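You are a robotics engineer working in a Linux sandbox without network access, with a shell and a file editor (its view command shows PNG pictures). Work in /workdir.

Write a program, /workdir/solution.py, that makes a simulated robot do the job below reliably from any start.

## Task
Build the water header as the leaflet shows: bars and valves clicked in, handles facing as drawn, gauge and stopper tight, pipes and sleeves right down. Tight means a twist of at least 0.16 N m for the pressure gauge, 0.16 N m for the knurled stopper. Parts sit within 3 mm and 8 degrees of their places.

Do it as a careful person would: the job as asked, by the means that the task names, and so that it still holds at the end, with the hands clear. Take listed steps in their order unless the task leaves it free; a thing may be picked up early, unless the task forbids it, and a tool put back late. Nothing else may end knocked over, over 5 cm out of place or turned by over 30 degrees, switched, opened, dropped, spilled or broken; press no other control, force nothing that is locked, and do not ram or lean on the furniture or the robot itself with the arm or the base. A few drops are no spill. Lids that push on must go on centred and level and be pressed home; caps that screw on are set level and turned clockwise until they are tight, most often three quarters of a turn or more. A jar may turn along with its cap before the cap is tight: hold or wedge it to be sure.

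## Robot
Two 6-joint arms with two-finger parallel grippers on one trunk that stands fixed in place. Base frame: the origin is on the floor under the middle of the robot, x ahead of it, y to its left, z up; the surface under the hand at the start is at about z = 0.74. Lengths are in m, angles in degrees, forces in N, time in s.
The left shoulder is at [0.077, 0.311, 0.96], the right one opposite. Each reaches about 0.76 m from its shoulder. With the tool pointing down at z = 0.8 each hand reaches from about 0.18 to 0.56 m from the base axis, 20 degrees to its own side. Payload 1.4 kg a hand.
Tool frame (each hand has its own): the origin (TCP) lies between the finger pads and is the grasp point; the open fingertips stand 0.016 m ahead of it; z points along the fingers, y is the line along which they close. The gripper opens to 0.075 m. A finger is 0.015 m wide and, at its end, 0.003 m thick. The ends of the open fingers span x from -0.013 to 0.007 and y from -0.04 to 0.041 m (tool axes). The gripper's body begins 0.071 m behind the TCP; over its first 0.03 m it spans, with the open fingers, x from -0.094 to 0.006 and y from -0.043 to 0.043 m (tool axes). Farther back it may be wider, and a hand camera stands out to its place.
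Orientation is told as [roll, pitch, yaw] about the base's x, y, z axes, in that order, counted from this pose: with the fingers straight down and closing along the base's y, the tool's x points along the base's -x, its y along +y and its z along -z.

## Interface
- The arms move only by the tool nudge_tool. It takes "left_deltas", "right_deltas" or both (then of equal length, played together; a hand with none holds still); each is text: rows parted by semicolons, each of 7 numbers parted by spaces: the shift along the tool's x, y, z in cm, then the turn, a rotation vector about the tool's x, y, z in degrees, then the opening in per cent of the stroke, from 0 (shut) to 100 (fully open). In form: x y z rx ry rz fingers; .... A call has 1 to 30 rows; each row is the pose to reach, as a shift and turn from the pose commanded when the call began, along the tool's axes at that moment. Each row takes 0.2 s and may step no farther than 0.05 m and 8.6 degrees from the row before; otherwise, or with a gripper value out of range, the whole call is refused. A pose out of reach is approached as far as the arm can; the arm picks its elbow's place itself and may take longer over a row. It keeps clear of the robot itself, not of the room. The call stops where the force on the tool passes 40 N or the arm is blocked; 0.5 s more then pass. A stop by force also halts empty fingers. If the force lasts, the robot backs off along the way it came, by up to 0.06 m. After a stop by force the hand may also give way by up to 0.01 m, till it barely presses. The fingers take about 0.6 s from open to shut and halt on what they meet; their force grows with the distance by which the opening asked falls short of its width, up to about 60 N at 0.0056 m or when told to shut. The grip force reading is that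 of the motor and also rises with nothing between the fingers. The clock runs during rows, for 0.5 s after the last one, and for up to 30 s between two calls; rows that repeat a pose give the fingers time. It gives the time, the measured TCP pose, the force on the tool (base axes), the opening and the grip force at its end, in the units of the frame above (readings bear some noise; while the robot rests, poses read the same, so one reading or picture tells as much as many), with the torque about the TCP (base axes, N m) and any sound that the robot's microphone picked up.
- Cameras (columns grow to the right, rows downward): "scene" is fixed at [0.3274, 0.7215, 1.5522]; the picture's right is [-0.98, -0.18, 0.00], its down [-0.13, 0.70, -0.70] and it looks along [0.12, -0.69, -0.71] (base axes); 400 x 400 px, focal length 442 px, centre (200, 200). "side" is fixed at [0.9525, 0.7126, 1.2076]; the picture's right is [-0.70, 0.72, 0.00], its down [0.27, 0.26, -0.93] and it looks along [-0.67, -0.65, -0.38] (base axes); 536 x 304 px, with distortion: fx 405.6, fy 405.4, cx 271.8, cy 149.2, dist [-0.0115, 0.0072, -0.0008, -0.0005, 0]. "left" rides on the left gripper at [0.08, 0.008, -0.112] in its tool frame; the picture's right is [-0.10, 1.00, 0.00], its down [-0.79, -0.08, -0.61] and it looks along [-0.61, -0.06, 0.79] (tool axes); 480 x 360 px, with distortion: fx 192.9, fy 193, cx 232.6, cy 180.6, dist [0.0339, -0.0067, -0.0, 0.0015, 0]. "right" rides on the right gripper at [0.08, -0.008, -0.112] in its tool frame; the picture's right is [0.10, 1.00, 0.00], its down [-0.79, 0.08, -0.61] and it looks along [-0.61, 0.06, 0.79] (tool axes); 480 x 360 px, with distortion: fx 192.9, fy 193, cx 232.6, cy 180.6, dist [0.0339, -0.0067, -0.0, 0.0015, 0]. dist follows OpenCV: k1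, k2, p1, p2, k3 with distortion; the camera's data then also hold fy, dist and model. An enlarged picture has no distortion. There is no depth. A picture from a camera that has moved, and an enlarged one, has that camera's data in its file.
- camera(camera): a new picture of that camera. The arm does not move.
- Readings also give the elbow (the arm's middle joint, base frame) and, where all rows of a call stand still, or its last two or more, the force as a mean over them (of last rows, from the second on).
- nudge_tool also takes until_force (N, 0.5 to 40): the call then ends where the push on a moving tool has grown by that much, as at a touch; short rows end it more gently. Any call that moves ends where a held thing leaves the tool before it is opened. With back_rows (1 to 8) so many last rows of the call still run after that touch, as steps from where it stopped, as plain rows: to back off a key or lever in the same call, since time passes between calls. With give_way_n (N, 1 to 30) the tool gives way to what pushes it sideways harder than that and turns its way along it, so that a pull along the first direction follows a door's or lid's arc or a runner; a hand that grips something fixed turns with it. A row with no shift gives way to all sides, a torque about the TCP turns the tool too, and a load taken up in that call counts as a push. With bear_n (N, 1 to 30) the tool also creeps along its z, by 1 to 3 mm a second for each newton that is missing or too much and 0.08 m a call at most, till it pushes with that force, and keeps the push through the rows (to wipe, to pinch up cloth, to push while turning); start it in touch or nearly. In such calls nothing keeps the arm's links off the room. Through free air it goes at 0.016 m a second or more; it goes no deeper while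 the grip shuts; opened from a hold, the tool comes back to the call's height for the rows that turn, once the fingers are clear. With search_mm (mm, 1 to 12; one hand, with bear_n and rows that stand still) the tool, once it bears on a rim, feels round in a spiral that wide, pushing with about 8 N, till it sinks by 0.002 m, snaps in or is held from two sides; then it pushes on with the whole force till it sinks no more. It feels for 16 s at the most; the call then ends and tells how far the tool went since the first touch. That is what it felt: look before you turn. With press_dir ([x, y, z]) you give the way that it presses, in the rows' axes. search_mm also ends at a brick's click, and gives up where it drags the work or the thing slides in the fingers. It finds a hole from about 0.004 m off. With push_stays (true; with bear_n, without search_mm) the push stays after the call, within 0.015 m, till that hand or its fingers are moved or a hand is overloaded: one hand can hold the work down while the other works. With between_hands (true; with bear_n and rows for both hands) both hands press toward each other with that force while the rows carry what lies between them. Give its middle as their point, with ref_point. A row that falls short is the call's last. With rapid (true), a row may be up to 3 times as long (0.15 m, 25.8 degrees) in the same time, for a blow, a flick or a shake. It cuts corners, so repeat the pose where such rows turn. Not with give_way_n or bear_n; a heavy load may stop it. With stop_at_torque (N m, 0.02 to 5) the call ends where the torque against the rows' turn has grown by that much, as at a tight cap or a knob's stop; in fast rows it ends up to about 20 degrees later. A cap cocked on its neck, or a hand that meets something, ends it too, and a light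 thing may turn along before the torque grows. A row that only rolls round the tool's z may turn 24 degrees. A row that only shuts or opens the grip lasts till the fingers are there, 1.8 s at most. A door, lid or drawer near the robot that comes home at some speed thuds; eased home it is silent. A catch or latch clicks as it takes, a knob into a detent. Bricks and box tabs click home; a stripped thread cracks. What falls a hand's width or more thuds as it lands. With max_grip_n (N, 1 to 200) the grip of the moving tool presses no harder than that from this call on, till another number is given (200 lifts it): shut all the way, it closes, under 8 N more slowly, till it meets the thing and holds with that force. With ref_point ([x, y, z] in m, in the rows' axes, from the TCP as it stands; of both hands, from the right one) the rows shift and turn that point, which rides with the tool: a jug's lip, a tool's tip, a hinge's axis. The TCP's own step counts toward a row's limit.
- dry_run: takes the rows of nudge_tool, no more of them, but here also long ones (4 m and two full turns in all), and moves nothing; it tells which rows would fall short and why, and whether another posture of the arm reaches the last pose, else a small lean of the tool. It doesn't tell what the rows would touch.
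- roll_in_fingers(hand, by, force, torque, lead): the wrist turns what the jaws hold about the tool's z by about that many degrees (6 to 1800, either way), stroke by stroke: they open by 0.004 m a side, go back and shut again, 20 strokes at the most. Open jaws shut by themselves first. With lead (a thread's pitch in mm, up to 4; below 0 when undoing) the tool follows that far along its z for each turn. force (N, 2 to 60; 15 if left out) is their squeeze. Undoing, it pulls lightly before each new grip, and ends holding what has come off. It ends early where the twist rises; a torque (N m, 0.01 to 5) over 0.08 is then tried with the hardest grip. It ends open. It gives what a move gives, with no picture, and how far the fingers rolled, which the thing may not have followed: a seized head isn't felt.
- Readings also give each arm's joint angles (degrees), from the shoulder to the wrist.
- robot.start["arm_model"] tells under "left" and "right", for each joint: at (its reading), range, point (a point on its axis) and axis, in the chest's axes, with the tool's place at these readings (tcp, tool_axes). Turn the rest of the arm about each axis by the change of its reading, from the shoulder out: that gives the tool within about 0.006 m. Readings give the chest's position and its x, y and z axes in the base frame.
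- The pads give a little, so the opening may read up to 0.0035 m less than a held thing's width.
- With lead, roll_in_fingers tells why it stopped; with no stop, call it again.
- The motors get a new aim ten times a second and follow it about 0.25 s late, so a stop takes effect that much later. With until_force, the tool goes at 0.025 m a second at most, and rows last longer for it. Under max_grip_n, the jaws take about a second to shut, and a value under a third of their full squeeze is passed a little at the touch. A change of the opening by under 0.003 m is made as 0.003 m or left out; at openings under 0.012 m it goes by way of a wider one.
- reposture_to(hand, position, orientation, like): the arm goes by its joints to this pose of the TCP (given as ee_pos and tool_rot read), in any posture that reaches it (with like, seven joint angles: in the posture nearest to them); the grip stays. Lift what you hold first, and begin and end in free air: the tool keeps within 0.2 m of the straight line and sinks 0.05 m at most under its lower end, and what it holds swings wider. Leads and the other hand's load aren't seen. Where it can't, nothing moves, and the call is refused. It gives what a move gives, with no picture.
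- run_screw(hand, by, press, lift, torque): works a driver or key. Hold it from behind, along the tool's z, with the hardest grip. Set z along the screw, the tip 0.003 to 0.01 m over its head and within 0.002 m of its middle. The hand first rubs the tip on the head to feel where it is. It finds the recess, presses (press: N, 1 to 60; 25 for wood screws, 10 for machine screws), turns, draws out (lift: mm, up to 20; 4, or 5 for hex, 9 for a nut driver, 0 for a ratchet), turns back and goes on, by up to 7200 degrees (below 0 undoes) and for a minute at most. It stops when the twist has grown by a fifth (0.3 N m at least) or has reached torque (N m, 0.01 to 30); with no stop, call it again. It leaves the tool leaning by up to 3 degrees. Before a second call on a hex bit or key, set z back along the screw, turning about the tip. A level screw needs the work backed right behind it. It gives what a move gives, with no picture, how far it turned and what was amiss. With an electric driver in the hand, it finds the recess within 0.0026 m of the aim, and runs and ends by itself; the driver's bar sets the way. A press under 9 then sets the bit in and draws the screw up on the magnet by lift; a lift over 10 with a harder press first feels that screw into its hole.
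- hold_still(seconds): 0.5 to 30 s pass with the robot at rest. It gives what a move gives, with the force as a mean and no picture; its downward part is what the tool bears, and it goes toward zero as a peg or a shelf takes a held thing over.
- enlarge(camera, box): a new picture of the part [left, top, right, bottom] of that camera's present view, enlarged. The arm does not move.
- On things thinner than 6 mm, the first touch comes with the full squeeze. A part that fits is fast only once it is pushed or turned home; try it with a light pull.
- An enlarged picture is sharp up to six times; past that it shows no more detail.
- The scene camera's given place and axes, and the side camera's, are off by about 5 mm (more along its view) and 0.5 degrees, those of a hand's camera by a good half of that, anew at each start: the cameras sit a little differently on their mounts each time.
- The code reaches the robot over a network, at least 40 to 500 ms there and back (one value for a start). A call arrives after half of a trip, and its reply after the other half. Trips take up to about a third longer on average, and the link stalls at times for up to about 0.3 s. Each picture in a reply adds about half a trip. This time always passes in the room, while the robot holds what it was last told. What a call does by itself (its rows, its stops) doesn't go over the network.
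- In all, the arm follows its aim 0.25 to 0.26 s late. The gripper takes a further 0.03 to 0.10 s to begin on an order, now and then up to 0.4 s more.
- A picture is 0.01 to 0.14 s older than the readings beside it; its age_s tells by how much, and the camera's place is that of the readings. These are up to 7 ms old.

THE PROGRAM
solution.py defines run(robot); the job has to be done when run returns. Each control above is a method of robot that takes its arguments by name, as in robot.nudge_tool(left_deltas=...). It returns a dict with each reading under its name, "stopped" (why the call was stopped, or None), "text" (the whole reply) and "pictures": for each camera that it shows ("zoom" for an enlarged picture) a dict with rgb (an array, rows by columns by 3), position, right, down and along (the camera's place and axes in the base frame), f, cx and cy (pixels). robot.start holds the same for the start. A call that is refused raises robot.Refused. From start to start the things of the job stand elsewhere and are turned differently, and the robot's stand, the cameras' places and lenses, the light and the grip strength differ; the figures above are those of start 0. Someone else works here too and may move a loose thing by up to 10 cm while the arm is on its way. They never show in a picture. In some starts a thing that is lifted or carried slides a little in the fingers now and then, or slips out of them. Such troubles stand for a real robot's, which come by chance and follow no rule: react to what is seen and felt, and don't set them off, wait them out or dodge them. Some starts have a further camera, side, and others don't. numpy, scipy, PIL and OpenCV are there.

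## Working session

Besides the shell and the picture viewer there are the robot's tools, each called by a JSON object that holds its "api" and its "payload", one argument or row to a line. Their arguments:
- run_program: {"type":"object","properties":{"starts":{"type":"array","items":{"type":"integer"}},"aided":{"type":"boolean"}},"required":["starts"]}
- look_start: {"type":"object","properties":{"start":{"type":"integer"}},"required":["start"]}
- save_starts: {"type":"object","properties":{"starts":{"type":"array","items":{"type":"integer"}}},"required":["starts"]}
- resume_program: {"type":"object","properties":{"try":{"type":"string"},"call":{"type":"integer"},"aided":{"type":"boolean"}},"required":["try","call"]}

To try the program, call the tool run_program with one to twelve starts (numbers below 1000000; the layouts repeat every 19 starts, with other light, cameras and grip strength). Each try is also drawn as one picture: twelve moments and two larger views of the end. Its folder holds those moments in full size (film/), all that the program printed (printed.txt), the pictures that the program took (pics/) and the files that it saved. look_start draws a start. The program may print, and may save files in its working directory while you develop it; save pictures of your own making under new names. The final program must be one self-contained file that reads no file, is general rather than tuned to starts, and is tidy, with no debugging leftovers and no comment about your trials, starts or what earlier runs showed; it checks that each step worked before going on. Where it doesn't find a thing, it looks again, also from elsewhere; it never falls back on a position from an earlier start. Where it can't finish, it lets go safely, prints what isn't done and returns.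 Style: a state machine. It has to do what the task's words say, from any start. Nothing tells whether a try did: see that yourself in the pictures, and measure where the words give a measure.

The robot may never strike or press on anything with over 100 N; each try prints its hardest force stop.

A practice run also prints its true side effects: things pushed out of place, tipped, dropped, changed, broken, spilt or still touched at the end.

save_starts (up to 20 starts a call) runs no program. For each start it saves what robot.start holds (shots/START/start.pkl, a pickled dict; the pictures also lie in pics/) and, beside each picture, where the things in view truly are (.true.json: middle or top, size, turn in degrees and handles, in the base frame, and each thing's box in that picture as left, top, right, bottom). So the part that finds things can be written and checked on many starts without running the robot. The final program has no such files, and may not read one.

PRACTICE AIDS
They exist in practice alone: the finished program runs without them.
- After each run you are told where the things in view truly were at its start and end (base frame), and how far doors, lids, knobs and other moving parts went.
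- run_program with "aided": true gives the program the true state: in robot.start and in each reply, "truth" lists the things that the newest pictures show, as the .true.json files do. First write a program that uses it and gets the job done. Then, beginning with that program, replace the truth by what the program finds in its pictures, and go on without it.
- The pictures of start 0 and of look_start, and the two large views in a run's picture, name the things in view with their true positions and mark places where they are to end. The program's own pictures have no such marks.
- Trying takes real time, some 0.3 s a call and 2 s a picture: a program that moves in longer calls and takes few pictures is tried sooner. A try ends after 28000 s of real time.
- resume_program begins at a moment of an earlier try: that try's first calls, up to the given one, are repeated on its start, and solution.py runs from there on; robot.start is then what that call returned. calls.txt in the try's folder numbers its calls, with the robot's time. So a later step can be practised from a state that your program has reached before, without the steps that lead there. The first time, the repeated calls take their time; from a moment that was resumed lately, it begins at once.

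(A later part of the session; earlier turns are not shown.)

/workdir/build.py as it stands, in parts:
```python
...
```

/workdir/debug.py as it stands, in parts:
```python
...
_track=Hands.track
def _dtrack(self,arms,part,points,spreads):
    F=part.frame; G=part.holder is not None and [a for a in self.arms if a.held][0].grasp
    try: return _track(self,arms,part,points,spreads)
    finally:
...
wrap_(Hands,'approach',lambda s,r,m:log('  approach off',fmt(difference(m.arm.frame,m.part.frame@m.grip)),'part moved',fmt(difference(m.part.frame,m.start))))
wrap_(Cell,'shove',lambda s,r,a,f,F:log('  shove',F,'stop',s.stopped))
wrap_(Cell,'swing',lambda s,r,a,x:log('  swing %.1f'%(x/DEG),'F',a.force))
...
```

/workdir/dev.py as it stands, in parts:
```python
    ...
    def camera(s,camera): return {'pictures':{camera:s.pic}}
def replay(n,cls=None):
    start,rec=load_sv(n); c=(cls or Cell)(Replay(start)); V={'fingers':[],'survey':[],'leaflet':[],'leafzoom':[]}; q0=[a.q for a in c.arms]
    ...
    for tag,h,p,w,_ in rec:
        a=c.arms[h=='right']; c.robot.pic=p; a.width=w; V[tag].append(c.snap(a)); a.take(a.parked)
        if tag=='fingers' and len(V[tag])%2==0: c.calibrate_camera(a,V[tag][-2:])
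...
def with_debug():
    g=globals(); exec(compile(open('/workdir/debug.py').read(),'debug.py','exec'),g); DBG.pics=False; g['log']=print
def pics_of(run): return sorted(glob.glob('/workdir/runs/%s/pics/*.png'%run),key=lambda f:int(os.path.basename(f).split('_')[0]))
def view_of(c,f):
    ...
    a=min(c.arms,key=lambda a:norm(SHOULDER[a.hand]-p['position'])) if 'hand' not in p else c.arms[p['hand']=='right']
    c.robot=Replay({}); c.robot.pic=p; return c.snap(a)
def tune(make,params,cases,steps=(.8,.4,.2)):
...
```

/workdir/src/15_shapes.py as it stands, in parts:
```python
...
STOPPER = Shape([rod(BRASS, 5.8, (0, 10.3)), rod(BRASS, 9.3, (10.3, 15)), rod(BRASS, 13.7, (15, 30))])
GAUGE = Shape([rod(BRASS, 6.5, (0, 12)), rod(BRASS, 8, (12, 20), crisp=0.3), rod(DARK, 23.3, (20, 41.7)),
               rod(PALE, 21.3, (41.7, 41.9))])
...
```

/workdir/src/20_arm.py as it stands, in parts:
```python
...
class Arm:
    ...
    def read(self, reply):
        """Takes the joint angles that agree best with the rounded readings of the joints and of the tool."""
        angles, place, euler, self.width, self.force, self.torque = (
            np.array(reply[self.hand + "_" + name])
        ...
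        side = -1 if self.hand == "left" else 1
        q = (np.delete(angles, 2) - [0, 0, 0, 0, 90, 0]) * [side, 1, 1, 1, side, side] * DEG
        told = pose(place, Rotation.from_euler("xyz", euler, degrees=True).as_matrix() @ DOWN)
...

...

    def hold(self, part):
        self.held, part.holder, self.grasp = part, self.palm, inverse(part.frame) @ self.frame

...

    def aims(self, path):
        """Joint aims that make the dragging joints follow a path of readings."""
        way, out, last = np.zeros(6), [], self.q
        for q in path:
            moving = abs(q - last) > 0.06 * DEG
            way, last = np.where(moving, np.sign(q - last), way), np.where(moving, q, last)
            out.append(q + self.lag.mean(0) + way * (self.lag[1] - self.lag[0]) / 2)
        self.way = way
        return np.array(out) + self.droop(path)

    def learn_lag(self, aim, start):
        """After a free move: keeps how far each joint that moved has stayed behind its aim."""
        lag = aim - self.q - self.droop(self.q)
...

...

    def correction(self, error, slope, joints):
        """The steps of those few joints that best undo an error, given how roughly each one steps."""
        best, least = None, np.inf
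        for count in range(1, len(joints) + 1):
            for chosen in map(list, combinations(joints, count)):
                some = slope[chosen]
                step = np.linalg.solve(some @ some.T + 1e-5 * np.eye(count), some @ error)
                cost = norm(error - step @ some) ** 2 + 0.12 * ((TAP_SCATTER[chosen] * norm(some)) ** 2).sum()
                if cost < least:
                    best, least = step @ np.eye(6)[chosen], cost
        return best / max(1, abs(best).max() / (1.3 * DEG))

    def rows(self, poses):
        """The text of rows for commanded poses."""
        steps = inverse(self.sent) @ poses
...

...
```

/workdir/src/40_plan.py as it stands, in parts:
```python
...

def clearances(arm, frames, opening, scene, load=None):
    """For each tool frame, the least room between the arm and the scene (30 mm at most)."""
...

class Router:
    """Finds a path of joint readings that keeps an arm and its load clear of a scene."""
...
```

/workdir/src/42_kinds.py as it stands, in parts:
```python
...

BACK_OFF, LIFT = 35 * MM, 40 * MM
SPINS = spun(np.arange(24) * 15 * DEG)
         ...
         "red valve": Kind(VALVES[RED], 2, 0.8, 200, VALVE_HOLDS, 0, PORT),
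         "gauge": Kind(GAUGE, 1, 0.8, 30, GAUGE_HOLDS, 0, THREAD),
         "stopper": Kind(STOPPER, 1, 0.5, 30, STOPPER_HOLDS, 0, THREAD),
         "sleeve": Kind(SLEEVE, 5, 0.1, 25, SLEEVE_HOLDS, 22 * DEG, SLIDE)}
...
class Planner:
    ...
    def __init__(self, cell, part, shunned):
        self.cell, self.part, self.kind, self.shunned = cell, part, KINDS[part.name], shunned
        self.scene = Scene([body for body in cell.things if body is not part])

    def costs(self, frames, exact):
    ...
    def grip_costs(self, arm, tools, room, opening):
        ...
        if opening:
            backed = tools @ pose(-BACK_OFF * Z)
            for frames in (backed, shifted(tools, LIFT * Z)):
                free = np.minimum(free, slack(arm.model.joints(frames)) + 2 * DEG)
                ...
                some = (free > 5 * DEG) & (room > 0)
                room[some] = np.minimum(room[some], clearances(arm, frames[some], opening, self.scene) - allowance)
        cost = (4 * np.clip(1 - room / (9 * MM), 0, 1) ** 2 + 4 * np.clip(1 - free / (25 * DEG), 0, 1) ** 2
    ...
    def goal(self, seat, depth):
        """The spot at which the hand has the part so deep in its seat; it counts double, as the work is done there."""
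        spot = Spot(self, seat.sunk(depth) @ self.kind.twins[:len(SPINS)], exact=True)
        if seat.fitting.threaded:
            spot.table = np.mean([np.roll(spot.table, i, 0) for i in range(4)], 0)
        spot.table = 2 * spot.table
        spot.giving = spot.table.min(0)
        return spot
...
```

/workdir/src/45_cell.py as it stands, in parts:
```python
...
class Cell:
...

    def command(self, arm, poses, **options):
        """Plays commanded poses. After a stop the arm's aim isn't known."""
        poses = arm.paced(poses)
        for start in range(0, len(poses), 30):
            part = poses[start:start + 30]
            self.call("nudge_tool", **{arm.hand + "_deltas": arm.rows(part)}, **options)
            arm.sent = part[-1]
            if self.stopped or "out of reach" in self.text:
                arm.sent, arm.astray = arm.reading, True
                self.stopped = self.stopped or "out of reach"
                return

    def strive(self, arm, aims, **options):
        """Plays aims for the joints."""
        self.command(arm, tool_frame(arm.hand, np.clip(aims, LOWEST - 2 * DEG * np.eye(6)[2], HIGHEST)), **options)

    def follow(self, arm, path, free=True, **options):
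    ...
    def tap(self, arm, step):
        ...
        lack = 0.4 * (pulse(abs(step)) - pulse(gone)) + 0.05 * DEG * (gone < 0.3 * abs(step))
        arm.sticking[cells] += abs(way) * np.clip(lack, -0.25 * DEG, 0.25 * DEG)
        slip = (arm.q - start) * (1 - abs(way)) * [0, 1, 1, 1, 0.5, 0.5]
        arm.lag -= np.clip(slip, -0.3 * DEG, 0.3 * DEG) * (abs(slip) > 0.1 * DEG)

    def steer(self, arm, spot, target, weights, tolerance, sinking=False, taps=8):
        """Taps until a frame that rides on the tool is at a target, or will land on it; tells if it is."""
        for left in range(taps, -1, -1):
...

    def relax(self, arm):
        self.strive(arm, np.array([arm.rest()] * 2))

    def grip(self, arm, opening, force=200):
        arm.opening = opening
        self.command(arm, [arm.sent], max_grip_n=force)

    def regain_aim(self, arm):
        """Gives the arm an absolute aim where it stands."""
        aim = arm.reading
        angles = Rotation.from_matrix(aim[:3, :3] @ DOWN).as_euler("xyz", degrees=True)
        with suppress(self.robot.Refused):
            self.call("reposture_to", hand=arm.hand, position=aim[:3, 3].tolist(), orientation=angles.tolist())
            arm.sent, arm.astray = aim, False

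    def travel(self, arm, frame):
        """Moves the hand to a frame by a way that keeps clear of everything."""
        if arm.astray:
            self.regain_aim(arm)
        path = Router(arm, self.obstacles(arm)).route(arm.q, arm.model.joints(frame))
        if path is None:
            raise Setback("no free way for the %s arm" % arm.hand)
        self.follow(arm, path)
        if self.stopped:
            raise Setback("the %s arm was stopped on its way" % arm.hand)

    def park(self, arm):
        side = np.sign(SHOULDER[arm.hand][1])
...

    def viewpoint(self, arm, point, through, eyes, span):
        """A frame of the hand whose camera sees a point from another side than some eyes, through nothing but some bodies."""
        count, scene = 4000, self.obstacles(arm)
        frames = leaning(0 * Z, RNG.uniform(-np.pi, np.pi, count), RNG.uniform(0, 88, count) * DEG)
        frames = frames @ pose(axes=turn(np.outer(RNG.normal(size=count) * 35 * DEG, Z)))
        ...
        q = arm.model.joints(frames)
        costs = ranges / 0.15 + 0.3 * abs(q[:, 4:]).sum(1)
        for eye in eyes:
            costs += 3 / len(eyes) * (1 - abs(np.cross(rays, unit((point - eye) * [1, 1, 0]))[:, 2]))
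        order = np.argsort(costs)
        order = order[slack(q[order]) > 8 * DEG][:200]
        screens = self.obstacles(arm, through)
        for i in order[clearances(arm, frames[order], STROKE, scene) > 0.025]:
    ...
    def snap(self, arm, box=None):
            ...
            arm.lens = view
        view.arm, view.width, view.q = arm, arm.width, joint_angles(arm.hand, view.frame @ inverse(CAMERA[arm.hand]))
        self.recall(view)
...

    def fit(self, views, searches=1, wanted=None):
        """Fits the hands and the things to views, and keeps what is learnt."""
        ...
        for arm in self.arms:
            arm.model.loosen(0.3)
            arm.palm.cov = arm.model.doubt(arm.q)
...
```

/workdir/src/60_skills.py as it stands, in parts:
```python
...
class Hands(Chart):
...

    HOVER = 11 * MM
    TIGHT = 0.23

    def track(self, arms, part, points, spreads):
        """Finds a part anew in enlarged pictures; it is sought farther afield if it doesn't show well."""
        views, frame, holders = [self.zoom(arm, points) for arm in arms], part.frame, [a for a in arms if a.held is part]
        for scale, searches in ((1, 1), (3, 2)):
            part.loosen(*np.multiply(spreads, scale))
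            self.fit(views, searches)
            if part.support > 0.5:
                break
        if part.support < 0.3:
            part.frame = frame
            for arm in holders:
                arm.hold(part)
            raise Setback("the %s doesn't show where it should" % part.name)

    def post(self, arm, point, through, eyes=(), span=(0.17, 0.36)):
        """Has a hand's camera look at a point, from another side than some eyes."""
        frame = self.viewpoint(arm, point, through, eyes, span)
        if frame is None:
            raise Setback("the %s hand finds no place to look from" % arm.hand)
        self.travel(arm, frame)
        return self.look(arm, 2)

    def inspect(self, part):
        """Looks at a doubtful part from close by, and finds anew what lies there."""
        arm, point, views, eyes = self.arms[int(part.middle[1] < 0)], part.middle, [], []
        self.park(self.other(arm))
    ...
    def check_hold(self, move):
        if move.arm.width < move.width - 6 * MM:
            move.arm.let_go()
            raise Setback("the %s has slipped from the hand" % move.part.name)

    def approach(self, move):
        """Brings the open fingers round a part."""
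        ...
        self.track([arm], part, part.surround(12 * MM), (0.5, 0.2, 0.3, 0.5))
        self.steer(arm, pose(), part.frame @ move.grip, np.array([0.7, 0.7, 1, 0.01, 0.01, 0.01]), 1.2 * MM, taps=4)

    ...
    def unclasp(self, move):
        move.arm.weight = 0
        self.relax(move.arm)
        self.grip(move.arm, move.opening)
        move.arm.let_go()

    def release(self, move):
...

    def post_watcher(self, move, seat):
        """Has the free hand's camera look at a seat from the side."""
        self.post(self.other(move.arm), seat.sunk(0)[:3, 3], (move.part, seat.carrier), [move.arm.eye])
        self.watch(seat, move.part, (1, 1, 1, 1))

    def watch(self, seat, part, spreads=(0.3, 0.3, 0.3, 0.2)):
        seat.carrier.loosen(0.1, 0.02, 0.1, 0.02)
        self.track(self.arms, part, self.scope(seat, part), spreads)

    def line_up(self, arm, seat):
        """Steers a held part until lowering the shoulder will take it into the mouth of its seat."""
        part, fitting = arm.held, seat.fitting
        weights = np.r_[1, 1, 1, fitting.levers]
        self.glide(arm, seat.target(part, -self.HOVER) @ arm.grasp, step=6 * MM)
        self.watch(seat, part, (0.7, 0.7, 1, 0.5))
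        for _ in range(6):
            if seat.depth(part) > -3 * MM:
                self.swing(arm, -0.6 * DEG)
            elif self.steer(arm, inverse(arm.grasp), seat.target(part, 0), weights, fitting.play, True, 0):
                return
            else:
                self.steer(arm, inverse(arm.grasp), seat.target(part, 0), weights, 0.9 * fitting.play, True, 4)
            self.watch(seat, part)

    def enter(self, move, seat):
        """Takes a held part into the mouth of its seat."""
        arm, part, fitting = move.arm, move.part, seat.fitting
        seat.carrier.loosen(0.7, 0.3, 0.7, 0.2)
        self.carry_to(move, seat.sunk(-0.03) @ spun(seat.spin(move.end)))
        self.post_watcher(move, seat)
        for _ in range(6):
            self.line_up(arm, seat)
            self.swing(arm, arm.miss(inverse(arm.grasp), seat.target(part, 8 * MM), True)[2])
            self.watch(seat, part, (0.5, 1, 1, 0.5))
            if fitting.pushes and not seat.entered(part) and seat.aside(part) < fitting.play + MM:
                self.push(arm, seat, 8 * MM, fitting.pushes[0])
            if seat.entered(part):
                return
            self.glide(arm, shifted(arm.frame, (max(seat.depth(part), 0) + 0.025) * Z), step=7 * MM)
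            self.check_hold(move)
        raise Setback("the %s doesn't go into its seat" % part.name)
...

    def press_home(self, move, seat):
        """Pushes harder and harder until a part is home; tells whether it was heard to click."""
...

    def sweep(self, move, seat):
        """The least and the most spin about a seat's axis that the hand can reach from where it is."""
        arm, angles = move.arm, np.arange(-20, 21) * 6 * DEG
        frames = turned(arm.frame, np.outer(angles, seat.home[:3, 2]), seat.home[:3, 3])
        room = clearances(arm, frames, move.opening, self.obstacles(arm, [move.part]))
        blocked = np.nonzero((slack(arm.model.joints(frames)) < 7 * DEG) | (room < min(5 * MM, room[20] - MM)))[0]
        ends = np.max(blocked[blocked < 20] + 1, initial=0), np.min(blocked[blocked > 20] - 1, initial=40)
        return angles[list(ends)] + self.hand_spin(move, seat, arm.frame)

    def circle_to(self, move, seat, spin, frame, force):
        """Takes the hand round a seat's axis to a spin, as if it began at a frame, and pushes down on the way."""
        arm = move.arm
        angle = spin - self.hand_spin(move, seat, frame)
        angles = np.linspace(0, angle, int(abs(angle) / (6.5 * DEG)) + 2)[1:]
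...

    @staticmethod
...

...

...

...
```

View /workdir/tmp/m.png

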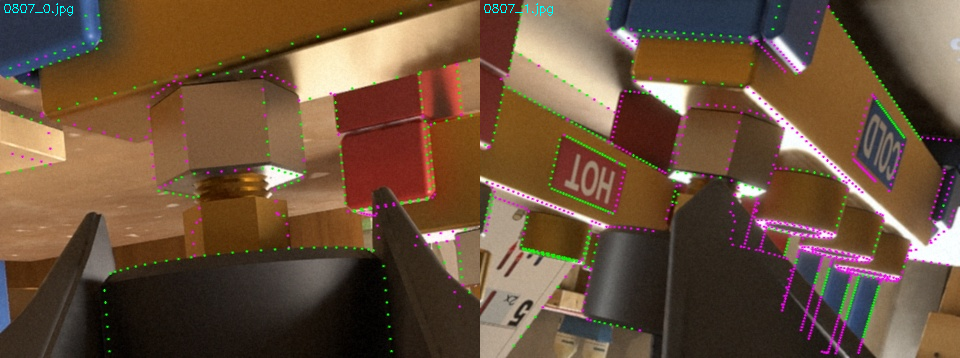

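View /workdir/runs/040_start41/film/10_1583s.png

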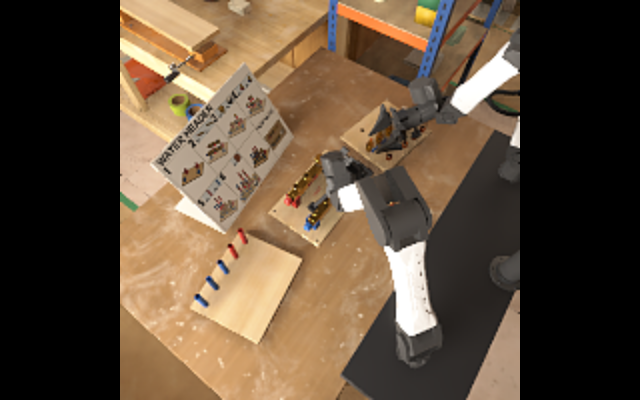

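```bash
cd /workdir && cat ed.py; cat > tmp/e1.py <<'E'
exec(open('/workdir/ed.py').read())
f='src/20_arm.py'
sub(f,'''        angles, place, euler, self.width, self.force, self.torque = (''','''        self.angles, place, euler, self.width, self.force, self.torque = (''')
sub(f,'np.delete(angles, 2)','np.delete(self.angles, 2)')
between(f,'    def aims(self, path):','    def learn_lag(','''    def aims(self, path):
        """Joint aims that make the dragging joints follow a path of readings; a joint that starts gets a kick."""
        way, out, last = np.zeros(6), [], self.q
        for i, q in enumerate(path):
            moving = abs(q - last) > 0.06 * DEG
            starting = moving & (np.sign(q - last) != way) & (abs(path[i:i + 4] - last).max(0) > DEG) & (i + 2 < len(path))
            way, last = np.where(moving, np.sign(q - last), way), np.where(moving, q, last)
            out.append(q + self.lag.mean(0) + way * np.where(starting, STICKING, (self.lag[1] - self.lag[0]) / 2))
        self.way = way
        return np.array(out) + self.droop(path)

''')
between(f,'    def correction(','    def rows(','''    def correction(self, error, slope, joints):
        """The steps of those few joints that best undo an error, given how roughly each one steps."""
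        best, least = None, np.inf
        for count in range(1, len(joints) + 1):
            for chosen in map(list, combinations(joints, count)):
                some = slope[chosen]
                step = np.linalg.solve(some @ some.T + 1e-5 * np.eye(count), some @ error)
                step /= max(1, abs(step).max() / (1.3 * DEG))
                cost = norm(error - step @ some) ** 2 + 0.12 * ((TAP_SCATTER[chosen] * norm(some)) ** 2).sum()
                if cost < least:
                    best, least = step @ np.eye(6)[chosen], cost
        return best

''')
sub(f,'''    def hold(self, part):''','''    def ghosts(self, frame):
        """Bodies that stand for the arm with its hand at a frame."""
        places = link_frames(self.hand, joint_angles(self.hand, frame)) + (frame,)
        return [Body("limb", body.shape, place) for body, place in zip(self.limbs + [self.palm], places)]

    def hold(self, part):''')

f='src/40_plan.py'
between(f,'def clearances(','class Router','''def clearances(arm, frames, opening, scene, load=None, margin=0.0):
    """For each tool frame, the least room between the arm and the scene (30 mm at most); bulky parts keep a margin."""
    out = [np.zeros(0)]
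    for start in range(0, len(frames), 200):
        points, radii = arm.probes(frames[start:start + 200], opening, load)
        wide = radii > 10 * MM
        out.append(np.minimum((scene.distance(points[:, wide], 0.075 + margin) - radii[wide]).min(1) - margin,
                              (scene.distance(points[:, ~wide], 0.034) - radii[~wide]).min(1)))
    return np.minimum(np.concatenate(out), 0.03)


''')

f='src/45_cell.py'
between(f,'    def command(','    def strive(','''    def command(self, arm, poses, **options):
        """Plays commanded poses. After a stop the arms' aims aren't known."""
        if arm.astray:
            self.regain_aim(arm)
        poses = arm.paced(poses)
        for start in range(0, len(poses), 30):
            part = poses[start:start + 30]
            self.call("nudge_tool", **{arm.hand + "_deltas": arm.rows(part)}, **options)
            arm.sent = part[-1]
            if self.stopped or "out of reach" in self.text:
                self.stopped = self.stopped or "out of reach"
                for each in self.arms:
                    each.sent, each.astray = each.reading, True
                return

''')
sub(f,'''        arm.sticking[cells] += abs(way) * np.clip(lack, -0.25 * DEG, 0.25 * DEG)
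        slip = (arm.q - start) * (1 - abs(way)) * [0, 1, 1, 1, 0.5, 0.5]
        arm.lag -= np.clip(slip, -0.3 * DEG, 0.3 * DEG) * (abs(slip) > 0.1 * DEG)
''','''        arm.sticking[cells] += abs(way) * np.clip(lack, -0.25 * DEG, 0.25 * DEG)
        arm.sticking = np.clip(arm.sticking, 0.4 * STICKING, 1.5 * STICKING + 0.5 * DEG)
        slip = (arm.q - start) * (1 - abs(way)) * [0, 1, 1, 1, 0.5, 0.5]
        arm.lag -= np.clip(slip, -0.3 * DEG, 0.3 * DEG) * (abs(slip) > 0.15 * DEG)
        arm.lag = np.clip(arm.lag, np.outer([-1.8, 0.2], DRAG), np.outer([-0.2, 1.8], DRAG))
''')
between(f,'    def steer(','    def relax(','''    def steer(self, arm, spot, target, weights, tolerance, sinking=False, taps=4):
        """Taps until a frame that rides on the tool is at a target, or will land on it; tells if it was so already."""
        slants = tolerance / weights[3:]
        for done in range(taps):
            error, slope, drop = arm.miss(spot, target, sinking)
            error[3:] -= np.clip(error[3:], -slants, slants)
            if sinking and not 0.45 * DEG < drop < 2.7 * DEG:
                self.swing(arm, drop - 1.2 * DEG)
            elif norm(error * weights) > tolerance * (0.8 if done else 1):
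                self.tap(arm, arm.correction(error * weights, slope * weights, (0, 3, 4, 5) + (() if sinking else (1,))))
            else:
                return not done
        return False

    def swing(self, arm, angle):
        """Lowers or raises the hand by the shoulder alone, which leaves the other joints stuck where they are."""
        step = np.sign(angle) * np.eye(6)[1]
        if abs(angle) < 1.6 * DEG:
            self.tap(arm, abs(angle) * step)
        else:
            aim = arm.rest() + step * max(abs(angle) + DRAG[1], arm.sticking[int(angle > 0), 1] + 0.9 * DEG)
            self.strive(arm, np.array([aim, aim]))

    def shove(self, arm, frame, force, runway=None):
        """Aims the joints so far beyond a frame of the hand that its load is pushed down with a force for a moment.

        A little force aside is added where the soft wrist would else be bent too far.
        Along a runway, on which the load could slide, the aim stays a little behind.
        """
        q = arm.model.joints(frame)
        levers = arm.levers(q, inverse(arm.grasp)[:3, 3])
        forces = np.vstack([share * circle(24) - Z for share in np.arange(0, 0.45, 0.05)])
        strains = force * forces @ levers.T / STIFFNESS
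        if runway is not None:
            along = levers @ runway
            strains -= np.outer(strains @ along + 2 * MM, along / STIFFNESS / (along ** 2 / STIFFNESS).sum())
        strain = strains[(np.maximum(abs(strains[:, 3:]).max(1), 7 * DEG) + DEG * norm(forces[:, :2])).argmin()]
        rest = q + arm.lag.mean(0)
        peak = rest + strain + DRAG * np.clip(strain / (2 * DEG), -1, 1)
        self.strive(arm, np.array([(rest + peak) / 2, peak, peak, peak, rest]))

''')
between(f,'    def grip(','    def park(','''    def grip(self, arm, opening, force=200):
        arm.opening = opening
        self.command(arm, [arm.sent], max_grip_n=force)

    def regain_aim(self, arm):
        """Gives the arm an absolute aim where it stands."""
        aim, arm.astray = arm.reading, False
        euler = Rotation.from_matrix(aim[:3, :3] @ DOWN).as_euler("xyz", degrees=True)
        with suppress(self.robot.Refused):
            self.call("reposture_to", hand=arm.hand, position=aim[:3, 3].tolist(), orientation=euler.tolist(),
                      like=arm.angles.tolist())
            arm.sent = aim

    def travel(self, arm, frame):
        """Moves the hand to a frame by a way that keeps clear of everything."""
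        path = Router(arm, self.obstacles(arm)).route(arm.q, arm.model.joints(frame))
        if path is None:
            raise Setback("no free way for the %s arm" % arm.hand)
        self.follow(arm, path)
        if self.stopped:
            raise Setback("the %s arm was stopped on its way" % arm.hand)

''')
sub(f,'def viewpoint(self, arm, point, through, eyes, span):','def viewpoint(self, arm, point, through, eyes, span, ghosts=()):')
sub(f,'count, scene = 4000, self.obstacles(arm)\n','count, scene, others = 4000, self.obstacles(arm), Scene(self.other(arm).bodies + list(ghosts))\n')
sub(f,'costs = ranges / 0.15 + 0.3 * abs(q[:, 4:]).sum(1)\n','costs = ranges / 0.15 + 0.3 * abs(q[:, 4:]).sum(1) + 5 * np.clip(rays[:, 2] + 0.38, 0, 1)\n')
sub(f,'''        order = order[slack(q[order]) > 8 * DEG][:200]
''','''        order = order[slack(q[order]) > 8 * DEG][:400]
        order = order[clearances(arm, frames[order], STROKE, others, margin=0.03) > 0.029]
''')
sub(f,'arm, arm.width, joint_angles(arm.hand, view.frame @ inverse(CAMERA[arm.hand]))','arm, arm.width, arm.q')
sub(f,'def fit(self, views, searches=1, wanted=None):','def fit(self, views, searches=1, wanted=None, looseness=0.3):')
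sub(f,'arm.model.loosen(0.3)','arm.model.loosen(looseness)')

f='src/15_shapes.py'
sub(f,'GAUGE = Shape([rod(BRASS, 6.5, (0, 12)), rod(BRASS, 8, (12, 20), crisp=0.3)','GAUGE = Shape([rod(BRASS, 5.8, (0, 10.3)), rod(BRASS, 7.8, (10.3, 20), crisp=0.3)')

f='src/42_kinds.py'
sub(f,'Kind(GAUGE, 1, 0.8, 30,','Kind(GAUGE, 1, 0.8, 45,'); sub(f,'Kind(STOPPER, 1, 0.5, 30,','Kind(STOPPER, 1, 0.5, 45,')
sub(f,'BACK_OFF, LIFT = 35 * MM, 40 * MM','BACK_OFF, LIFT, SAG = 35 * MM, 40 * MM, 9 * MM')
sub(f,'clearances(arm, frames[some], opening, self.scene) - allowance)','clearances(arm, frames[some], opening, self.scene, None, margin) - allowance)')
sub(f,'''            backed = tools @ pose(-BACK_OFF * Z)
''','''            backed, margin = tools @ pose(-BACK_OFF * Z), SAG * self.turning
''')
sub(f,'''        self.scene = Scene([body for body in cell.things if body is not part])
''','''        self.scene, self.turning = Scene([body for body in cell.things if body is not part]), False
''')
sub(f,'''        spot = Spot(self, seat.sunk(depth) @ self.kind.twins[:len(SPINS)], exact=True)
        if seat.fitting.threaded:
            spot.table = np.mean([np.roll(spot.table, i, 0) for i in range(4)], 0)
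        spot.table = 2 * spot.table
''','''        self.turning = seat.fitting.threaded
        spot = Spot(self, seat.sunk(depth) @ self.kind.twins[:len(SPINS)], exact=True)
        if self.turning:
            spot.table = np.mean([np.roll(spot.table, i, 0) for i in range(-1, 4)], 0)
        spot.table, self.turning = 2 * spot.table, False
''')

f='src/60_skills.py'
between(f,'    HOVER = ','    def inspect(','''    HOVER = 11 * MM
    TIGHT = 0.22

    def track(self, arms, part, points, spreads, carriers=()):
        """Finds a part anew in enlarged pictures; it is sought farther afield if it or what it sits on doesn't show well."""
        views, frame, holders = [self.zoom(arm, points) for arm in arms], part.frame, [a for a in arms if a.held is part]
        for scale, searches in ((1, 1), (3, 2)):
            part.loosen(*np.multiply(spreads, scale))
            for carrier in carriers:
                carrier.loosen(*np.multiply((0.1, 0.02, 0.1, 0.02), scale ** 2))
            self.fit(views, searches, looseness=0.3 * scale)
            if min(body.support for body in (part, *carriers)) > 0.48:
                break
        if part.support < 0.3:
            part.frame = frame
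            for arm in holders:
                arm.hold(part)
            raise Setback("the %s doesn't show where it should" % part.name)

    def post(self, arm, point, through, eyes=(), span=(0.17, 0.36), ghosts=()):
        """Has a hand's camera look at a point, from another side than some eyes."""
        frame = self.viewpoint(arm, point, through, eyes, span, ghosts)
        if frame is None:
            raise Setback("the %s hand finds no place to look from" % arm.hand)
        self.travel(arm, frame)
        return self.look(arm, 2)

''')
sub(f,'1.2 * MM, taps=4)','1.2 * MM)')
sub(f,'''        move.arm.weight = 0
        self.relax(move.arm)
        self.grip(move.arm, move.opening)
        move.arm.let_go()
''','''        move.arm.let_go()
        self.relax(move.arm)
        self.grip(move.arm, move.opening)
''')
between(f,'    def post_watcher(','    def press_home(','''    def post_watcher(self, move, seat):
        """Has the free hand's camera look at a seat from the side."""
        arm, part = move.arm, move.part
        ghosts = arm.ghosts(seat.target(part, min(seat.fitting.depth, 0.02)) @ arm.grasp)
        self.post(self.other(arm), seat.sunk(0)[:3, 3], (part, seat.carrier), [arm.eye], ghosts=ghosts)
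        self.watch(seat, part, (1, 1, 1, 1))

    def watch(self, seat, part, spreads=(0.3, 0.3, 0.3, 0.2)):
        self.track(self.arms, part, self.scope(seat, part), spreads, [seat.carrier])

    def hover(self, arm, seat):
        """Glides down to where the shoulder alone should take a held part into the mouth of its seat."""
        q = arm.model.joints(seat.target(arm.held, 0) @ arm.grasp)
        q[1] += self.HOVER / arm.levers(q, inverse(arm.grasp)[:3, 3])[1, 2]
        if seat.depth(arm.held) > -0.02:
            self.glide(arm, shifted(arm.frame, (seat.depth(arm.held) + 0.03) * Z), step=7 * MM)
        self.glide(arm, arm.model.frame(q), step=6 * MM)
        self.watch(seat, arm.held, (0.7, 0.7, 1, 0.5))

    def line_up(self, arm, seat):
        """Steers a held part until lowering the shoulder will take it into the mouth of its seat."""
        part, fitting = arm.held, seat.fitting
        for _ in range(7):
            if norm(arm.miss(inverse(arm.grasp), seat.target(part, 0), True)[0][:2]) > 7 * MM:
                self.hover(arm, seat)
            if self.steer(arm, inverse(arm.grasp), seat.target(part, 0), np.r_[1, 1, 1, fitting.levers], fitting.play, True):
                return
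            self.watch(seat, part)

    def sink(self, arm, seat):
        """Lowers a held part by the shoulder until it is in the mouth of its seat or on the rim."""
        for _ in range(3):
            self.swing(arm, max(arm.miss(inverse(arm.grasp), seat.target(arm.held, 8 * MM), True)[2], 1.7 * DEG))
            if seat.depth(arm.held) > -1.5 * MM:
                break
        self.watch(seat, arm.held, (0.5, 1, 1, 0.5))

    def enter(self, move, seat):
        """Takes a held part into the mouth of its seat."""
        arm, part, fitting = move.arm, move.part, seat.fitting
        seat.carrier.loosen(0.4, 0.3, 0.7, 0.2)
        self.carry_to(move, seat.sunk(-0.03) @ spun(seat.spin(move.end)))
        self.post_watcher(move, seat)
        for attempt in range(9):
            arm.weight = KINDS[part.name].weight
            if attempt % 3 == 0 or seat.depth(part) > 3 * MM:
                self.hover(arm, seat)
            self.line_up(arm, seat)
            self.sink(arm, seat)
            if fitting.pushes and not seat.entered(part) and seat.aside(part) < fitting.play + 0.7 * MM:
                self.push(arm, seat, 8 * MM, fitting.pushes[min(attempt, 1)])
            if seat.entered(part):
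                return
            self.check_hold(move)
        raise Setback("the %s doesn't go into its seat" % part.name)

    def push(self, arm, seat, depth, force):
        """Pushes a held part toward a depth in its seat; a bar is kept against the tall end of its clips."""
        arm.weight = 0
        self.shove(arm, seat.target(arm.held, depth) @ arm.grasp, force, seat.home[:3, 1] if seat.fitting is CLIP else None)
        self.watch(seat, arm.held, (0.7, 2, 1, 0.5))

''')
between(f,'    def sweep(','    def circle_to(','''    def sweep(self, move, seat):
        """The least and the most spin about a seat's axis that the hand can reach from where it is."""
        arm, angles = move.arm, np.arange(-20, 21) * 6 * DEG
        frames = turned(self.centred(move, seat), np.outer(angles, seat.home[:3, 2]), seat.home[:3, 3])
        room = clearances(arm, frames, move.opening, self.obstacles(arm, [move.part]), margin=SAG)
        free = slack(arm.model.joints(frames))
        blocked = np.nonzero((free < min(12 * DEG, free[20])) | (room < min(6 * MM, room[20] - MM)))[0]
        ends = np.max(blocked[blocked < 20] + 1, initial=0), np.min(blocked[blocked > 20] - 1, initial=40)
        return angles[list(ends)] + self.hand_spin(move, seat, arm.frame)

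    def centred(self, move, seat):
        """The frame in which the hand, at its present spin, rightly grips a part that is nearly down."""
        return seat.sunk(seat.fitting.depth - 1.5 * MM) @ spun(self.hand_spin(move, seat, move.arm.frame)) @ move.grip

''')
sub(f,'''        self.strive(arm, np.vstack([aims, aims[-1]]))

    @staticmethod''','''        self.strive(arm, np.vstack([aims, aims[-1]]))
        if self.stopped:
            raise Setback("the hand was stopped while it turned the %s" % move.part.name)

    @staticmethod''')
between(f,'    def stroke(',None,'''    def stroke(self, move, seat, start, end, squeeze):
        """Goes open to one spin, shuts with a force if there is one and turns to another; gives the twist felt there."""
        arm = move.arm
        self.circle_to(move, seat, start, self.centred(move, seat), 0)
        if squeeze:
            self.steer(arm, pose(), self.centred(move, seat), np.array([1, 1, 0.8, 0.01, 0.01, 0.01]), 2.8 * MM, taps=3)
            self.grip(arm, 0, squeeze)
            if arm.width < move.width - 6 * MM:
                raise Setback("the %s is no longer between the fingers" % move.part.name)
        self.circle_to(move, seat, end, self.centred(move, seat), 3 * bool(squeeze))
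        twist = arm.torque[2]
        if squeeze:
            self.unclasp(move)
        return twist

    def screw_home(self, move, seat):
        """Turns a part in with a grip that slips once it is down, and then with harder ones until it is tight."""
        arm, part = move.arm, move.part
        self.park(self.other(arm))
        low, high = self.sweep(move, seat)
        if high - low < 25 * DEG:
            raise Setback("there is no room to turn the %s" % part.name)
        gentle = squeeze = 0.38 / move.width
        self.grip(arm, 0, 1.5 * gentle)
        self.circle_to(move, seat, low, arm.frame, 3)
        self.unclasp(move)
        part.frame, near = seat.target(part, seat.fitting.depth - 1.5 * MM), min(low + 36 * DEG, high)
        free, tight = [self.stroke(move, seat, near, low, 0) + 0.035] * 2, 0
        for count in range(int(5.5 * 2 * np.pi / (high - low)) + 10):
            if count % 4 == 0:
                part.cov = doubt(0.3, 1.5, 0.5, 1)
                self.fit([self.zoom(arm, part.surround(35 * MM))])
            twist = self.stroke(move, seat, high if squeeze == gentle else near, low, squeeze)
            excess = twist - np.median(free)
            tight = tight + 1 if excess > self.TIGHT else 0
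            if tight == 2:
                return True
            free += [twist] * bool(excess < 0.07)
            squeeze = gentle if excess < 0.07 else min(squeeze * (1.05 if tight else 1.35), 2.6 * gentle)
        return False

    def examine(self, seat):
        """Finds how a part that has been let go sits, from new sides if need be; tells whether it is in its seat."""
        part, home = seat.part, seat.fitting.depth
        depths = [home] + [max(seat.depth(part), 0)] * bool(seat.depth(part) < home - 2 * MM)
        guesses = [seat.sunk(depth) @ spun(seat.spin(part.frame)) for depth in depths]
        points = carry(np.array(guesses), part.shape.hull).reshape(-1, 3)
        for attempt in range(4):
            if attempt:
                arm = self.arms[attempt % 2]
                self.post(arm, carry(guesses[0], part.shape.middle), (part, seat.carrier), [self.other(arm).eye])
            views, found = [self.zoom(arm, np.vstack([points + 12 * MM, points - 12 * MM])) for arm in self.arms], []
            for guess in guesses:
                part.frame, part.cov = guess, doubt(0.5, 1.5, 1.2, 3)
                self.fit(views, 2)
                found.append((part.support * (part.seen > 0.06), part.frame, part.cov))
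            support, part.frame, part.cov = max(found, key=lambda finding: finding[0])
            if support > 0.45:
                return seat.entered(part)
        return False
''')
f='dev.py'
sub(f,"c.robot.pic=p; a.width=w; V[tag]","c.robot.pic=p; a.width=w; a.take(q_of(a,p)); V[tag]")
sub(f,"c.robot=Replay({}); c.robot.pic=p; return","c.robot=Replay({}); c.robot.pic=p; a.take(q_of(a,p)); return")
sub(f,"def replay(","def q_of(a,p): return joint_angles(a.hand,pose(p['position'],nearest_turn(np.c_[p['right'],p['down'],p['along']]))@inverse(CAMERA[a.hand]))\ndef replay(")
f='debug.py'
sub(f,"def _dtrack(self,arms,part,points,spreads):","def _dtrack(self,arms,part,*rest):")
sub(f,"try: return _track(self,arms,part,points,spreads)","try: return _track(self,arms,part,*rest)")
sub(f,"lambda s,r,a,f,F:log('  shove'","lambda s,r,a,f,F,*x:log('  shove'")
E
python tmp/e1.py && cat exp/t_mock.py T
```

```text
def sub(f,a,b,n=1):
    f='/workdir/'+f; s=open(f).read(); assert a in s,(f,a); open(f,'w').write(s.replace(a,b) if n==0 else s.replace(a,b,n))
def between(f,a,b,new):
    f='/workdir/'+f; s=open(f).read(); i=s.index(a); j=s.index(b,i+1) if b else len(s); open(f,'w').write(s[:i]+new+s[j:])
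"""offline smoke test of the state machine: ideal arms, no vision"""
src=open('/workdir/exp/t_plan.py').read(); exec(src[:src.index('def job(n)')]); with_debug(); os.chdir('/workdir/tmp')
checkpoint=lambda *a:None
class Mock:
    class Refused(Exception): pass
    def __init__(s,start):
        s.q={h:Arm(h,start).q for h in HANDS}; s.cmd={h:tool_frame(h,s.q[h]) for h in HANDS}; s.w={h:.075 for h in HANDS}; s.t=0; s.start=s.reply(); s.strokes=0
    def reply(s,text=''):
        r={'stopped':None,'text':text,'time_s':s.t}
        for h in HANDS:
            q=s.q[h]; T=tool_frame(h,q); side=-1 if h=='left' else 1
            r[h+'_joint angles']=np.insert(q/DEG*[side,1,1,1,side,side]+[0,0,0,0,90,0],2,0); r[h+'_ee_pos']=T[:3,3]
            r[h+'_tool_rot']=Rotation.from_matrix(T[:3,:3]@DOWN).as_euler('xyz',degrees=True); r[h+'_gripper_width']=s.w[h]; r[h+'_ft_force']=[0,0,0]
            r[h+'_torque']=[0,0,.1+.3*(getattr(s,'strokes',0)%8>5 and J.state is State.FASTEN)]
        return r
    def nudge_tool(s,left_deltas=None,right_deltas=None,**k):
        h='left' if left_deltas else 'right'; rows=np.array([r.split() for r in (left_deltas or right_deltas).split(';')],float); T0=s.cmd[h]; s.t+=.2*len(rows)+.7
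        assert np.isfinite(rows).all() and len(rows)<=30
        for r in rows:
            s.cmd[h]=T0@pose(r[:3]/100,turn(r[3:6]*DEG)); a=joint_angles(h,s.cmd[h]); s.q[h]=np.clip(s.q[h],a-DRAG,a+DRAG)
        if rows[-1,6]==0 and s.w[h]>J.move.width and J.state is State.FASTEN: s.strokes+=1
        s.w[h]=rows[-1,6]*.00075 or J.move.width-.0015
        return s.reply('heard: snap' if J.state is State.FASTEN else '')
    def reposture_to(s,hand,**k): s.cmd[hand]=tool_frame(hand,s.q[hand]); return s.reply()
def ffit(s,views,*a,**k):
    for b in s.things: b.support,b.seen=(.8,.2) if RNG.random()>FAIL else (.1,.2)
    if s.state is State.ENTER and s.seat.depth(s.move.part)>-.004 and s.seat.depth(s.move.part)<.004: s.move.part.frame=s.seat.target(s.move.part,.005)
    if s.state is State.CHECK: s.seat.part.frame=s.seat.target(s.seat.part,s.seat.fitting.depth)
Cell.fit=ffit; Cell.snap=lambda s,a,b=None:None; Cell.zoom=lambda s,a,p:np.vstack(p).mean()
def ffind(s,views,region):
    for b in ALL:
        if b not in s.things: s.things.append(b)
Chart.find_parts=ffind
def fsurvey(s):
    for a in s.arms: s.park(a)
    return State.CHOOSE
Job.on_survey=fsurvey
FAIL=float(os.environ.get('FAIL',0)); out=[]; log=lambda *a:out.append(' '.join(map(str,a)))
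for n in map(int,sys.argv[1:]):
    c=scene(n); m=Mock(c.robot.start); J=Job(m); J.things=c.things; J.board=c.board; J.seats=leaflet(c.board); J.state=State.CHOOSE; ALL=list(J.things); t0=time.time(); out.clear()
    for b in J.things[7:]: b.cov=doubt(1,1,1,1); b.quality=.5
    try:
        while J.state is not State.DONE: J.step()
    except Exception: print(traceback.format_exc(),'\n'.join(out[-5:]))
    open('mock%d.txt'%n,'w').write('\n'.join(out))
    print(n,'done',sum(s.done for s in J.seats),'setbacks',J.setbacks,'sim %.0f real %.0f'%(m.t,time.time()-t0),flush=True)
#!/bin/bash
# T script args... : runs the script on two cores, splitting the args
export OMP_NUM_THREADS=1 OPENBLAS_NUM_THREADS=1 OPENCV_FOR_THREADS_NUM=1
s=$1; shift; A=(); B=(); i=0
for x in ${@:-$(seq 0 18)}; do if ((i%2)); then B+=($x); else A+=($x); fi; i=$((i+1)); done
(python $s ${A[@]} 2>&1 > /workdir/tmp/o1.txt) & (python $s ${B[@]} 2>&1 > /workdir/tmp/o2.txt); wait
cat /workdir/tmp/o1.txt /workdir/tmp/o2.txt | sort -s -n -k1,1
```

```bash
cd /workdir
time ./T exp/t_mock.py 0 2 3 8; grep -h SETBACK tmp/mock{0,2,3,8}.txt | sort | uniq -c; cat src/50_chart.py
```

```text
setback: the gauge doesn't go into its seat
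the header is built
0 done 19 setbacks 1 sim 1461 real 60
the header is built
setback: the gauge doesn't go into its seat
setback: the gauge doesn't go into its seat
the header is built
not done: blue valve, blue pipe, sleeve
2 done 19 setbacks 2 sim 1557 real 45
3 done 19 setbacks 0 sim 1261 real 26
8 done 16 setbacks 0 sim 1193 real 34
      3 *** SETBACK the gauge doesn't go into its seat
# ---------------------------------------------------------------- charting the bench


class Chart(Cell):
    """Finds the things on the bench in the views of a survey."""

    def __init__(self, robot):
        super().__init__(robot)
        self.board, self.views = None, []

    def learn_tint(self, arm, views):
        """Takes the colour of the bare strip of bench before the robot."""
        strip = np.c_[RNG.uniform([0.22, -0.45], [0.36, 0.5], (900, 2)), np.full(900, BENCH_Z)]
        colours = []
        for view in views:
            pixels = view.project(strip)[0]
            columns, rows = pixels[view.shows(pixels)].astype(int).T
            colours.append(view.rgb[rows, columns])
        arm.tint = np.median(colour_features(np.vstack(colours)), 0)
        for view in views:
            view.adapt(arm.tint)

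    @contextmanager
    def recalling(self, views):
        """Thinks of the arms, for a while, as standing where they stood for some views."""
        now = [(arm, arm.q, arm.width) for arm in self.arms]
        for view in views:
            self.recall(view)
        yield
        for arm, q, arm.width in now:
            arm.take(q)

    def review(self, views, searches=1):
        for view in views:
            with self.recalling([view]):
                self.fit([view], searches)

    def trial(self, view, body):
        """How much edge a view shows of a body if the camera may shift as far as it is in doubt; nothing is kept."""
        arm, frame = view.arm, body.frame
        with self.recalling([view]):
            arm.palm.cov = arm.model.doubt(arm.q)
            Fit([view], self.things + [body] + arm.bodies, [body]).run(2)
        body.frame = frame
        return body.support ** 2 * body.seen

    def find_board(self, views):
        """Finds the board with one view of each arm; it then anchors everything else."""
        region = np.array([[0.35, -0.2], [0.7, 0.2]])
        frames = [frame for view in views for frame in Finder([view]).hunt_flat(BOARD, region)[:2]]
        boards = [Body("board", BOARD, frame, doubt(20, 0.01, 0.01, 4)) for frame in frames]
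        self.board = max(boards, key=lambda board: sum(self.trial(view, board) for view in views))
        self.things.append(self.board)
        with self.recalling(views):
            self.fit(views, 4)
        self.board.cov = None
        self.things.append(Body("rack", RACK, self.board.frame))

    def best(self, finder, name, shape, frames, cov, ground=None):
        """Fits a shape to the edges from each of some frames; gives the body that suits edges and colours best."""
        bodies = [Body(name, shape, frame, cov) for frame in frames]
        for body in bodies:
            views = sorted(finder.views, key=lambda view: -view.sight(body))[:6]
            Fit(views, self.things + [body], [body]).run(2).commit()
            self.rate(body, finder, ground)
        return max(bodies, key=lambda body: body.merit, default=None)

    def rate(self, body, finder, ground):
        """Quality tells how well a body suits the pictures; merit also counts how much of them it accounts for."""
        if body.shape.flat:
            body.merit = body.quality = finder.score(body.frame[None], body.shape.swatches)[0][0] * body.support
        else:
            total, area = finder.cover(body, self.things)
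            fault = ground.fault(body.shape, body.frame) if ground else 0
            body.quality = total / (area + 300) * body.support * max(1 - fault, 0)
            body.merit = body.quality * np.sqrt(area) * (1.15 if body.frame[2, 2] > 0.95 else 1)

    def finder(self, views):
        finder = Finder([view.still() for view in views])
        for body in self.things:
            if body.shape.crisp.any():
                finder.explain(body)
        return finder

    def region(self, low=(-9, -9), high=(9, 9)):
        """A part of the bench, given from the board's middle."""
        return self.board.frame[:2, 3] + np.clip([low, high], *BENCH_SPAN)

    def front_places(self):
        """Points on the strip of bench before the board."""
        return np.array(list(product(self.board.frame[0, 3] - [0.245, 0.2, 0.155], np.arange(-0.24, 0.25, 0.08), [BENCH_Z])))

    def find_furniture(self, views):
        """Finds the leaflet and the trays, which are turned no more than a little."""
        for name, shape, region in (("leaflet", LEAFLET, self.region((0.08, -0.25), (9, 0.25))),
                                    ("tray", FULL_PIPE_TRAY, self.region((-0.22, 0.22), (0.15, 0.48))),
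                                    ("tray", PARTS_TRAY, self.region((-0.22, -0.48), (0.15, -0.22)))):
            finder = self.finder(views)
            body = self.best(finder, name, shape, finder.hunt_flat(shape, region), doubt(8, 0.01, 0.01, 3))
            body.shape = PIPE_TRAY if shape is FULL_PIPE_TRAY else shape
            self.things.append(body)

    def missing(self, names=KINDS):
        """The names of the parts that haven't been found, one for each."""
        found = [body.name for body in self.things]
        return [name for name in names for _ in range(KINDS[name].count - found.count(name))]

    def candidates(self, finder, ground, name, region):
        """The best body of a kind at each likely place, until there are enough good ones."""
        shape, bodies = KINDS[name].shape, []
        for _, seeds in zip(range(10), finder.places(shape, region)):
            bodies.append(self.best(finder, name, shape, finder.hunt(shape, ground, seeds), doubt(2, 2, 5, 5), ground))
            good = [body for body in bodies if body.quality > 0.27]
            if len(good) and len(finder.distinct(shape, np.array([b.frame for b in good]), 9)) >= len(self.missing([name])):
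                break
        return bodies

    @staticmethod
    def settle(body, ground):
        """Stands a nearly upright part right up, and lifts a small one out of the ground."""
        shape = body.shape
        if shape.reversible and body.frame[2, 2] < 0:
            body.frame = body.frame @ KINDS[body.name].twins[-1]
        if body.frame[2, 2] > np.cos((14 if shape.reversible else 6) * DEG) and shape.size < 0.05:
            body.frame = turned(body.frame, turn_vector(turn_onto(body.frame[:3, 2], Z)), body.middle)
            body.cov = doubt(1, 0.7, 0.5, 2)
        gap = ground.gaps(shape, body.frame[None], ground.low)[0][0]
        if -5 * MM < gap < (3 * MM if shape.reversible else 0):
            body.frame = shifted(body.frame, -gap * Z)

    def find_parts(self, views, region):
        """Finds the parts that are missing: the big before the small, and the plain cases first."""
        finder, ground, names, pool = self.finder(views), Ground(self.things), list(KINDS), []
        for group, least in ((names[:2], 0.2), (names[2:4], 0.2), (names[4:], 0.17), (names, 0.13), (names, 0.09)):
            for name in dict.fromkeys(self.missing(group)):
                pool += self.candidates(finder, ground, name, region)
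            while True:
                open_ones = [body for body in pool if body.quality > least and body.name in self.missing(group)]
                if not open_ones:
                    break
                chosen = max(open_ones, key=lambda body: body.merit)
                self.settle(chosen, ground)
                self.things.append(chosen)
                finder.explain(chosen)
                pool.remove(chosen)
                for body in pool:
                    if norm(body.middle - chosen.middle) < body.shape.size + chosen.shape.size:
                        self.rate(body, finder, ground)
real	1m26.662s
user	2m41.680s
sys	0m3.053s
```

```bash
cd /workdir && grep -n -m1 -B14 "SETBACK" tmp/mock0.txt | cut -c1-170; grep -n "PICK gauge" tmp/mock0.txt tmp/mock2.txt| cut -c1-200;  grep -n "INSPECT\|SURVEY" tmp/mock8.txt | head
```

```text
148-  swing 2.6 F [0 0 0]
149-  watch sup 0.80/0.80 xy -2.6 -1.7 depth 8.2 rot -0.6 1.0 -0.0 
150-  watch sup 0.80/0.80 xy 3.4 1.8 depth -11.1 rot 0.7 -1.3 -0.0 land 0.08 -0.17
151-  swing 2.6 F [0 0 0]
152-  watch sup 0.80/0.80 xy -2.6 -1.7 depth 8.2 rot -0.6 1.0 -0.0 
153-  watch sup 0.80/0.80 xy 3.4 1.8 depth -11.1 rot 0.7 -1.3 -0.0 land 0.08 -0.17
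154-  swing 2.6 F [0 0 0]
155-  watch sup 0.80/0.80 xy -2.6 -1.7 depth 8.2 rot -0.6 1.0 -0.0 
156-  watch sup 0.80/0.80 xy 3.4 1.8 depth -11.1 rot 0.7 -1.3 -0.0 land 0.08 -0.16
157-  swing 2.6 F [0 0 0]
158-  watch sup 0.80/0.80 xy -2.6 -1.7 depth 8.2 rot -0.6 1.0 -0.0 
159-  watch sup 0.80/0.80 xy 3.4 1.8 depth -11.1 rot 0.7 -1.3 0.0 land 0.09 -0.16
160-  swing 2.6 F [0 0 0]
161-  watch sup 0.80/0.80 xy -2.6 -1.7 depth 8.2 rot -0.6 1.0 0.0 
162:*** SETBACK the gauge doesn't go into its seat
tmp/mock0.txt:122:PICK gauge(553 -323 763 t0) right cost 0.9 w47 at [ 549.5 -322.9  777.8] az -0 tilt 5 -> at [456.3 -99.3 829.7] az 43 tilt 5 seat
tmp/mock0.txt:166:PICK gauge(301 -161 755 t0) right cost 0.5 w47 at [ 298.3 -162.5  769.3] az 29 tilt 5 -> at [455.4 -96.9 829.7] az -2 tilt 5 seat
tmp/mock2.txt:174:PICK gauge(642 -285 762 t0) right cost 0.8 w47 at [ 637.1 -285.3  775.9] az -0 tilt 25 -> at [459.6 -98.9 828.4] az 45 tilt 25 seat
tmp/mock2.txt:224:PICK gauge(345 -2 753 t1) right cost 0.5 w47 at [343.2  -4.7 768.1] az 45 tilt 4 -> at [459.4 -95.8 829.7] az 0 tilt 5 seat
tmp/mock2.txt:264:PICK gauge(302 -161 755 t0) left cost 0.7 w47 at [ 299.6 -156.8  767.9] az -60 tilt 30 -> at [458.7 -93.5 828. ] az -30 tilt 30 seat
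75:INSPECT stopper(637 -274 768 t55) q 0.50
172:INSPECT red valve(588 -434 754 t90) q 0.50
298:SURVEY
300:SURVEY
302:SURVEY
304:SURVEY
```

```bash
cd /workdir && cat > tmp/e2.py <<'E'
exec(open('/workdir/ed.py').read())
sub('exp/t_mock.py','s.seat.depth(s.move.part)<.004','s.seat.depth(s.move.part)<.012')
E
python tmp/e2.py; cat > exp/r3.py <<'E'
START=int(os.getcwd().split('start')[-1])
DBG.stop=lambda j: j.setbacks>=4 or time.time()-DBG.t0>3300
_leaflet=leaflet
def leaflet(board): return [s for s in _leaflet(board) if s.stage!=2 or START in(40,93)]
E
python build.py exp/r3.py
```

```text
2812 lines
```

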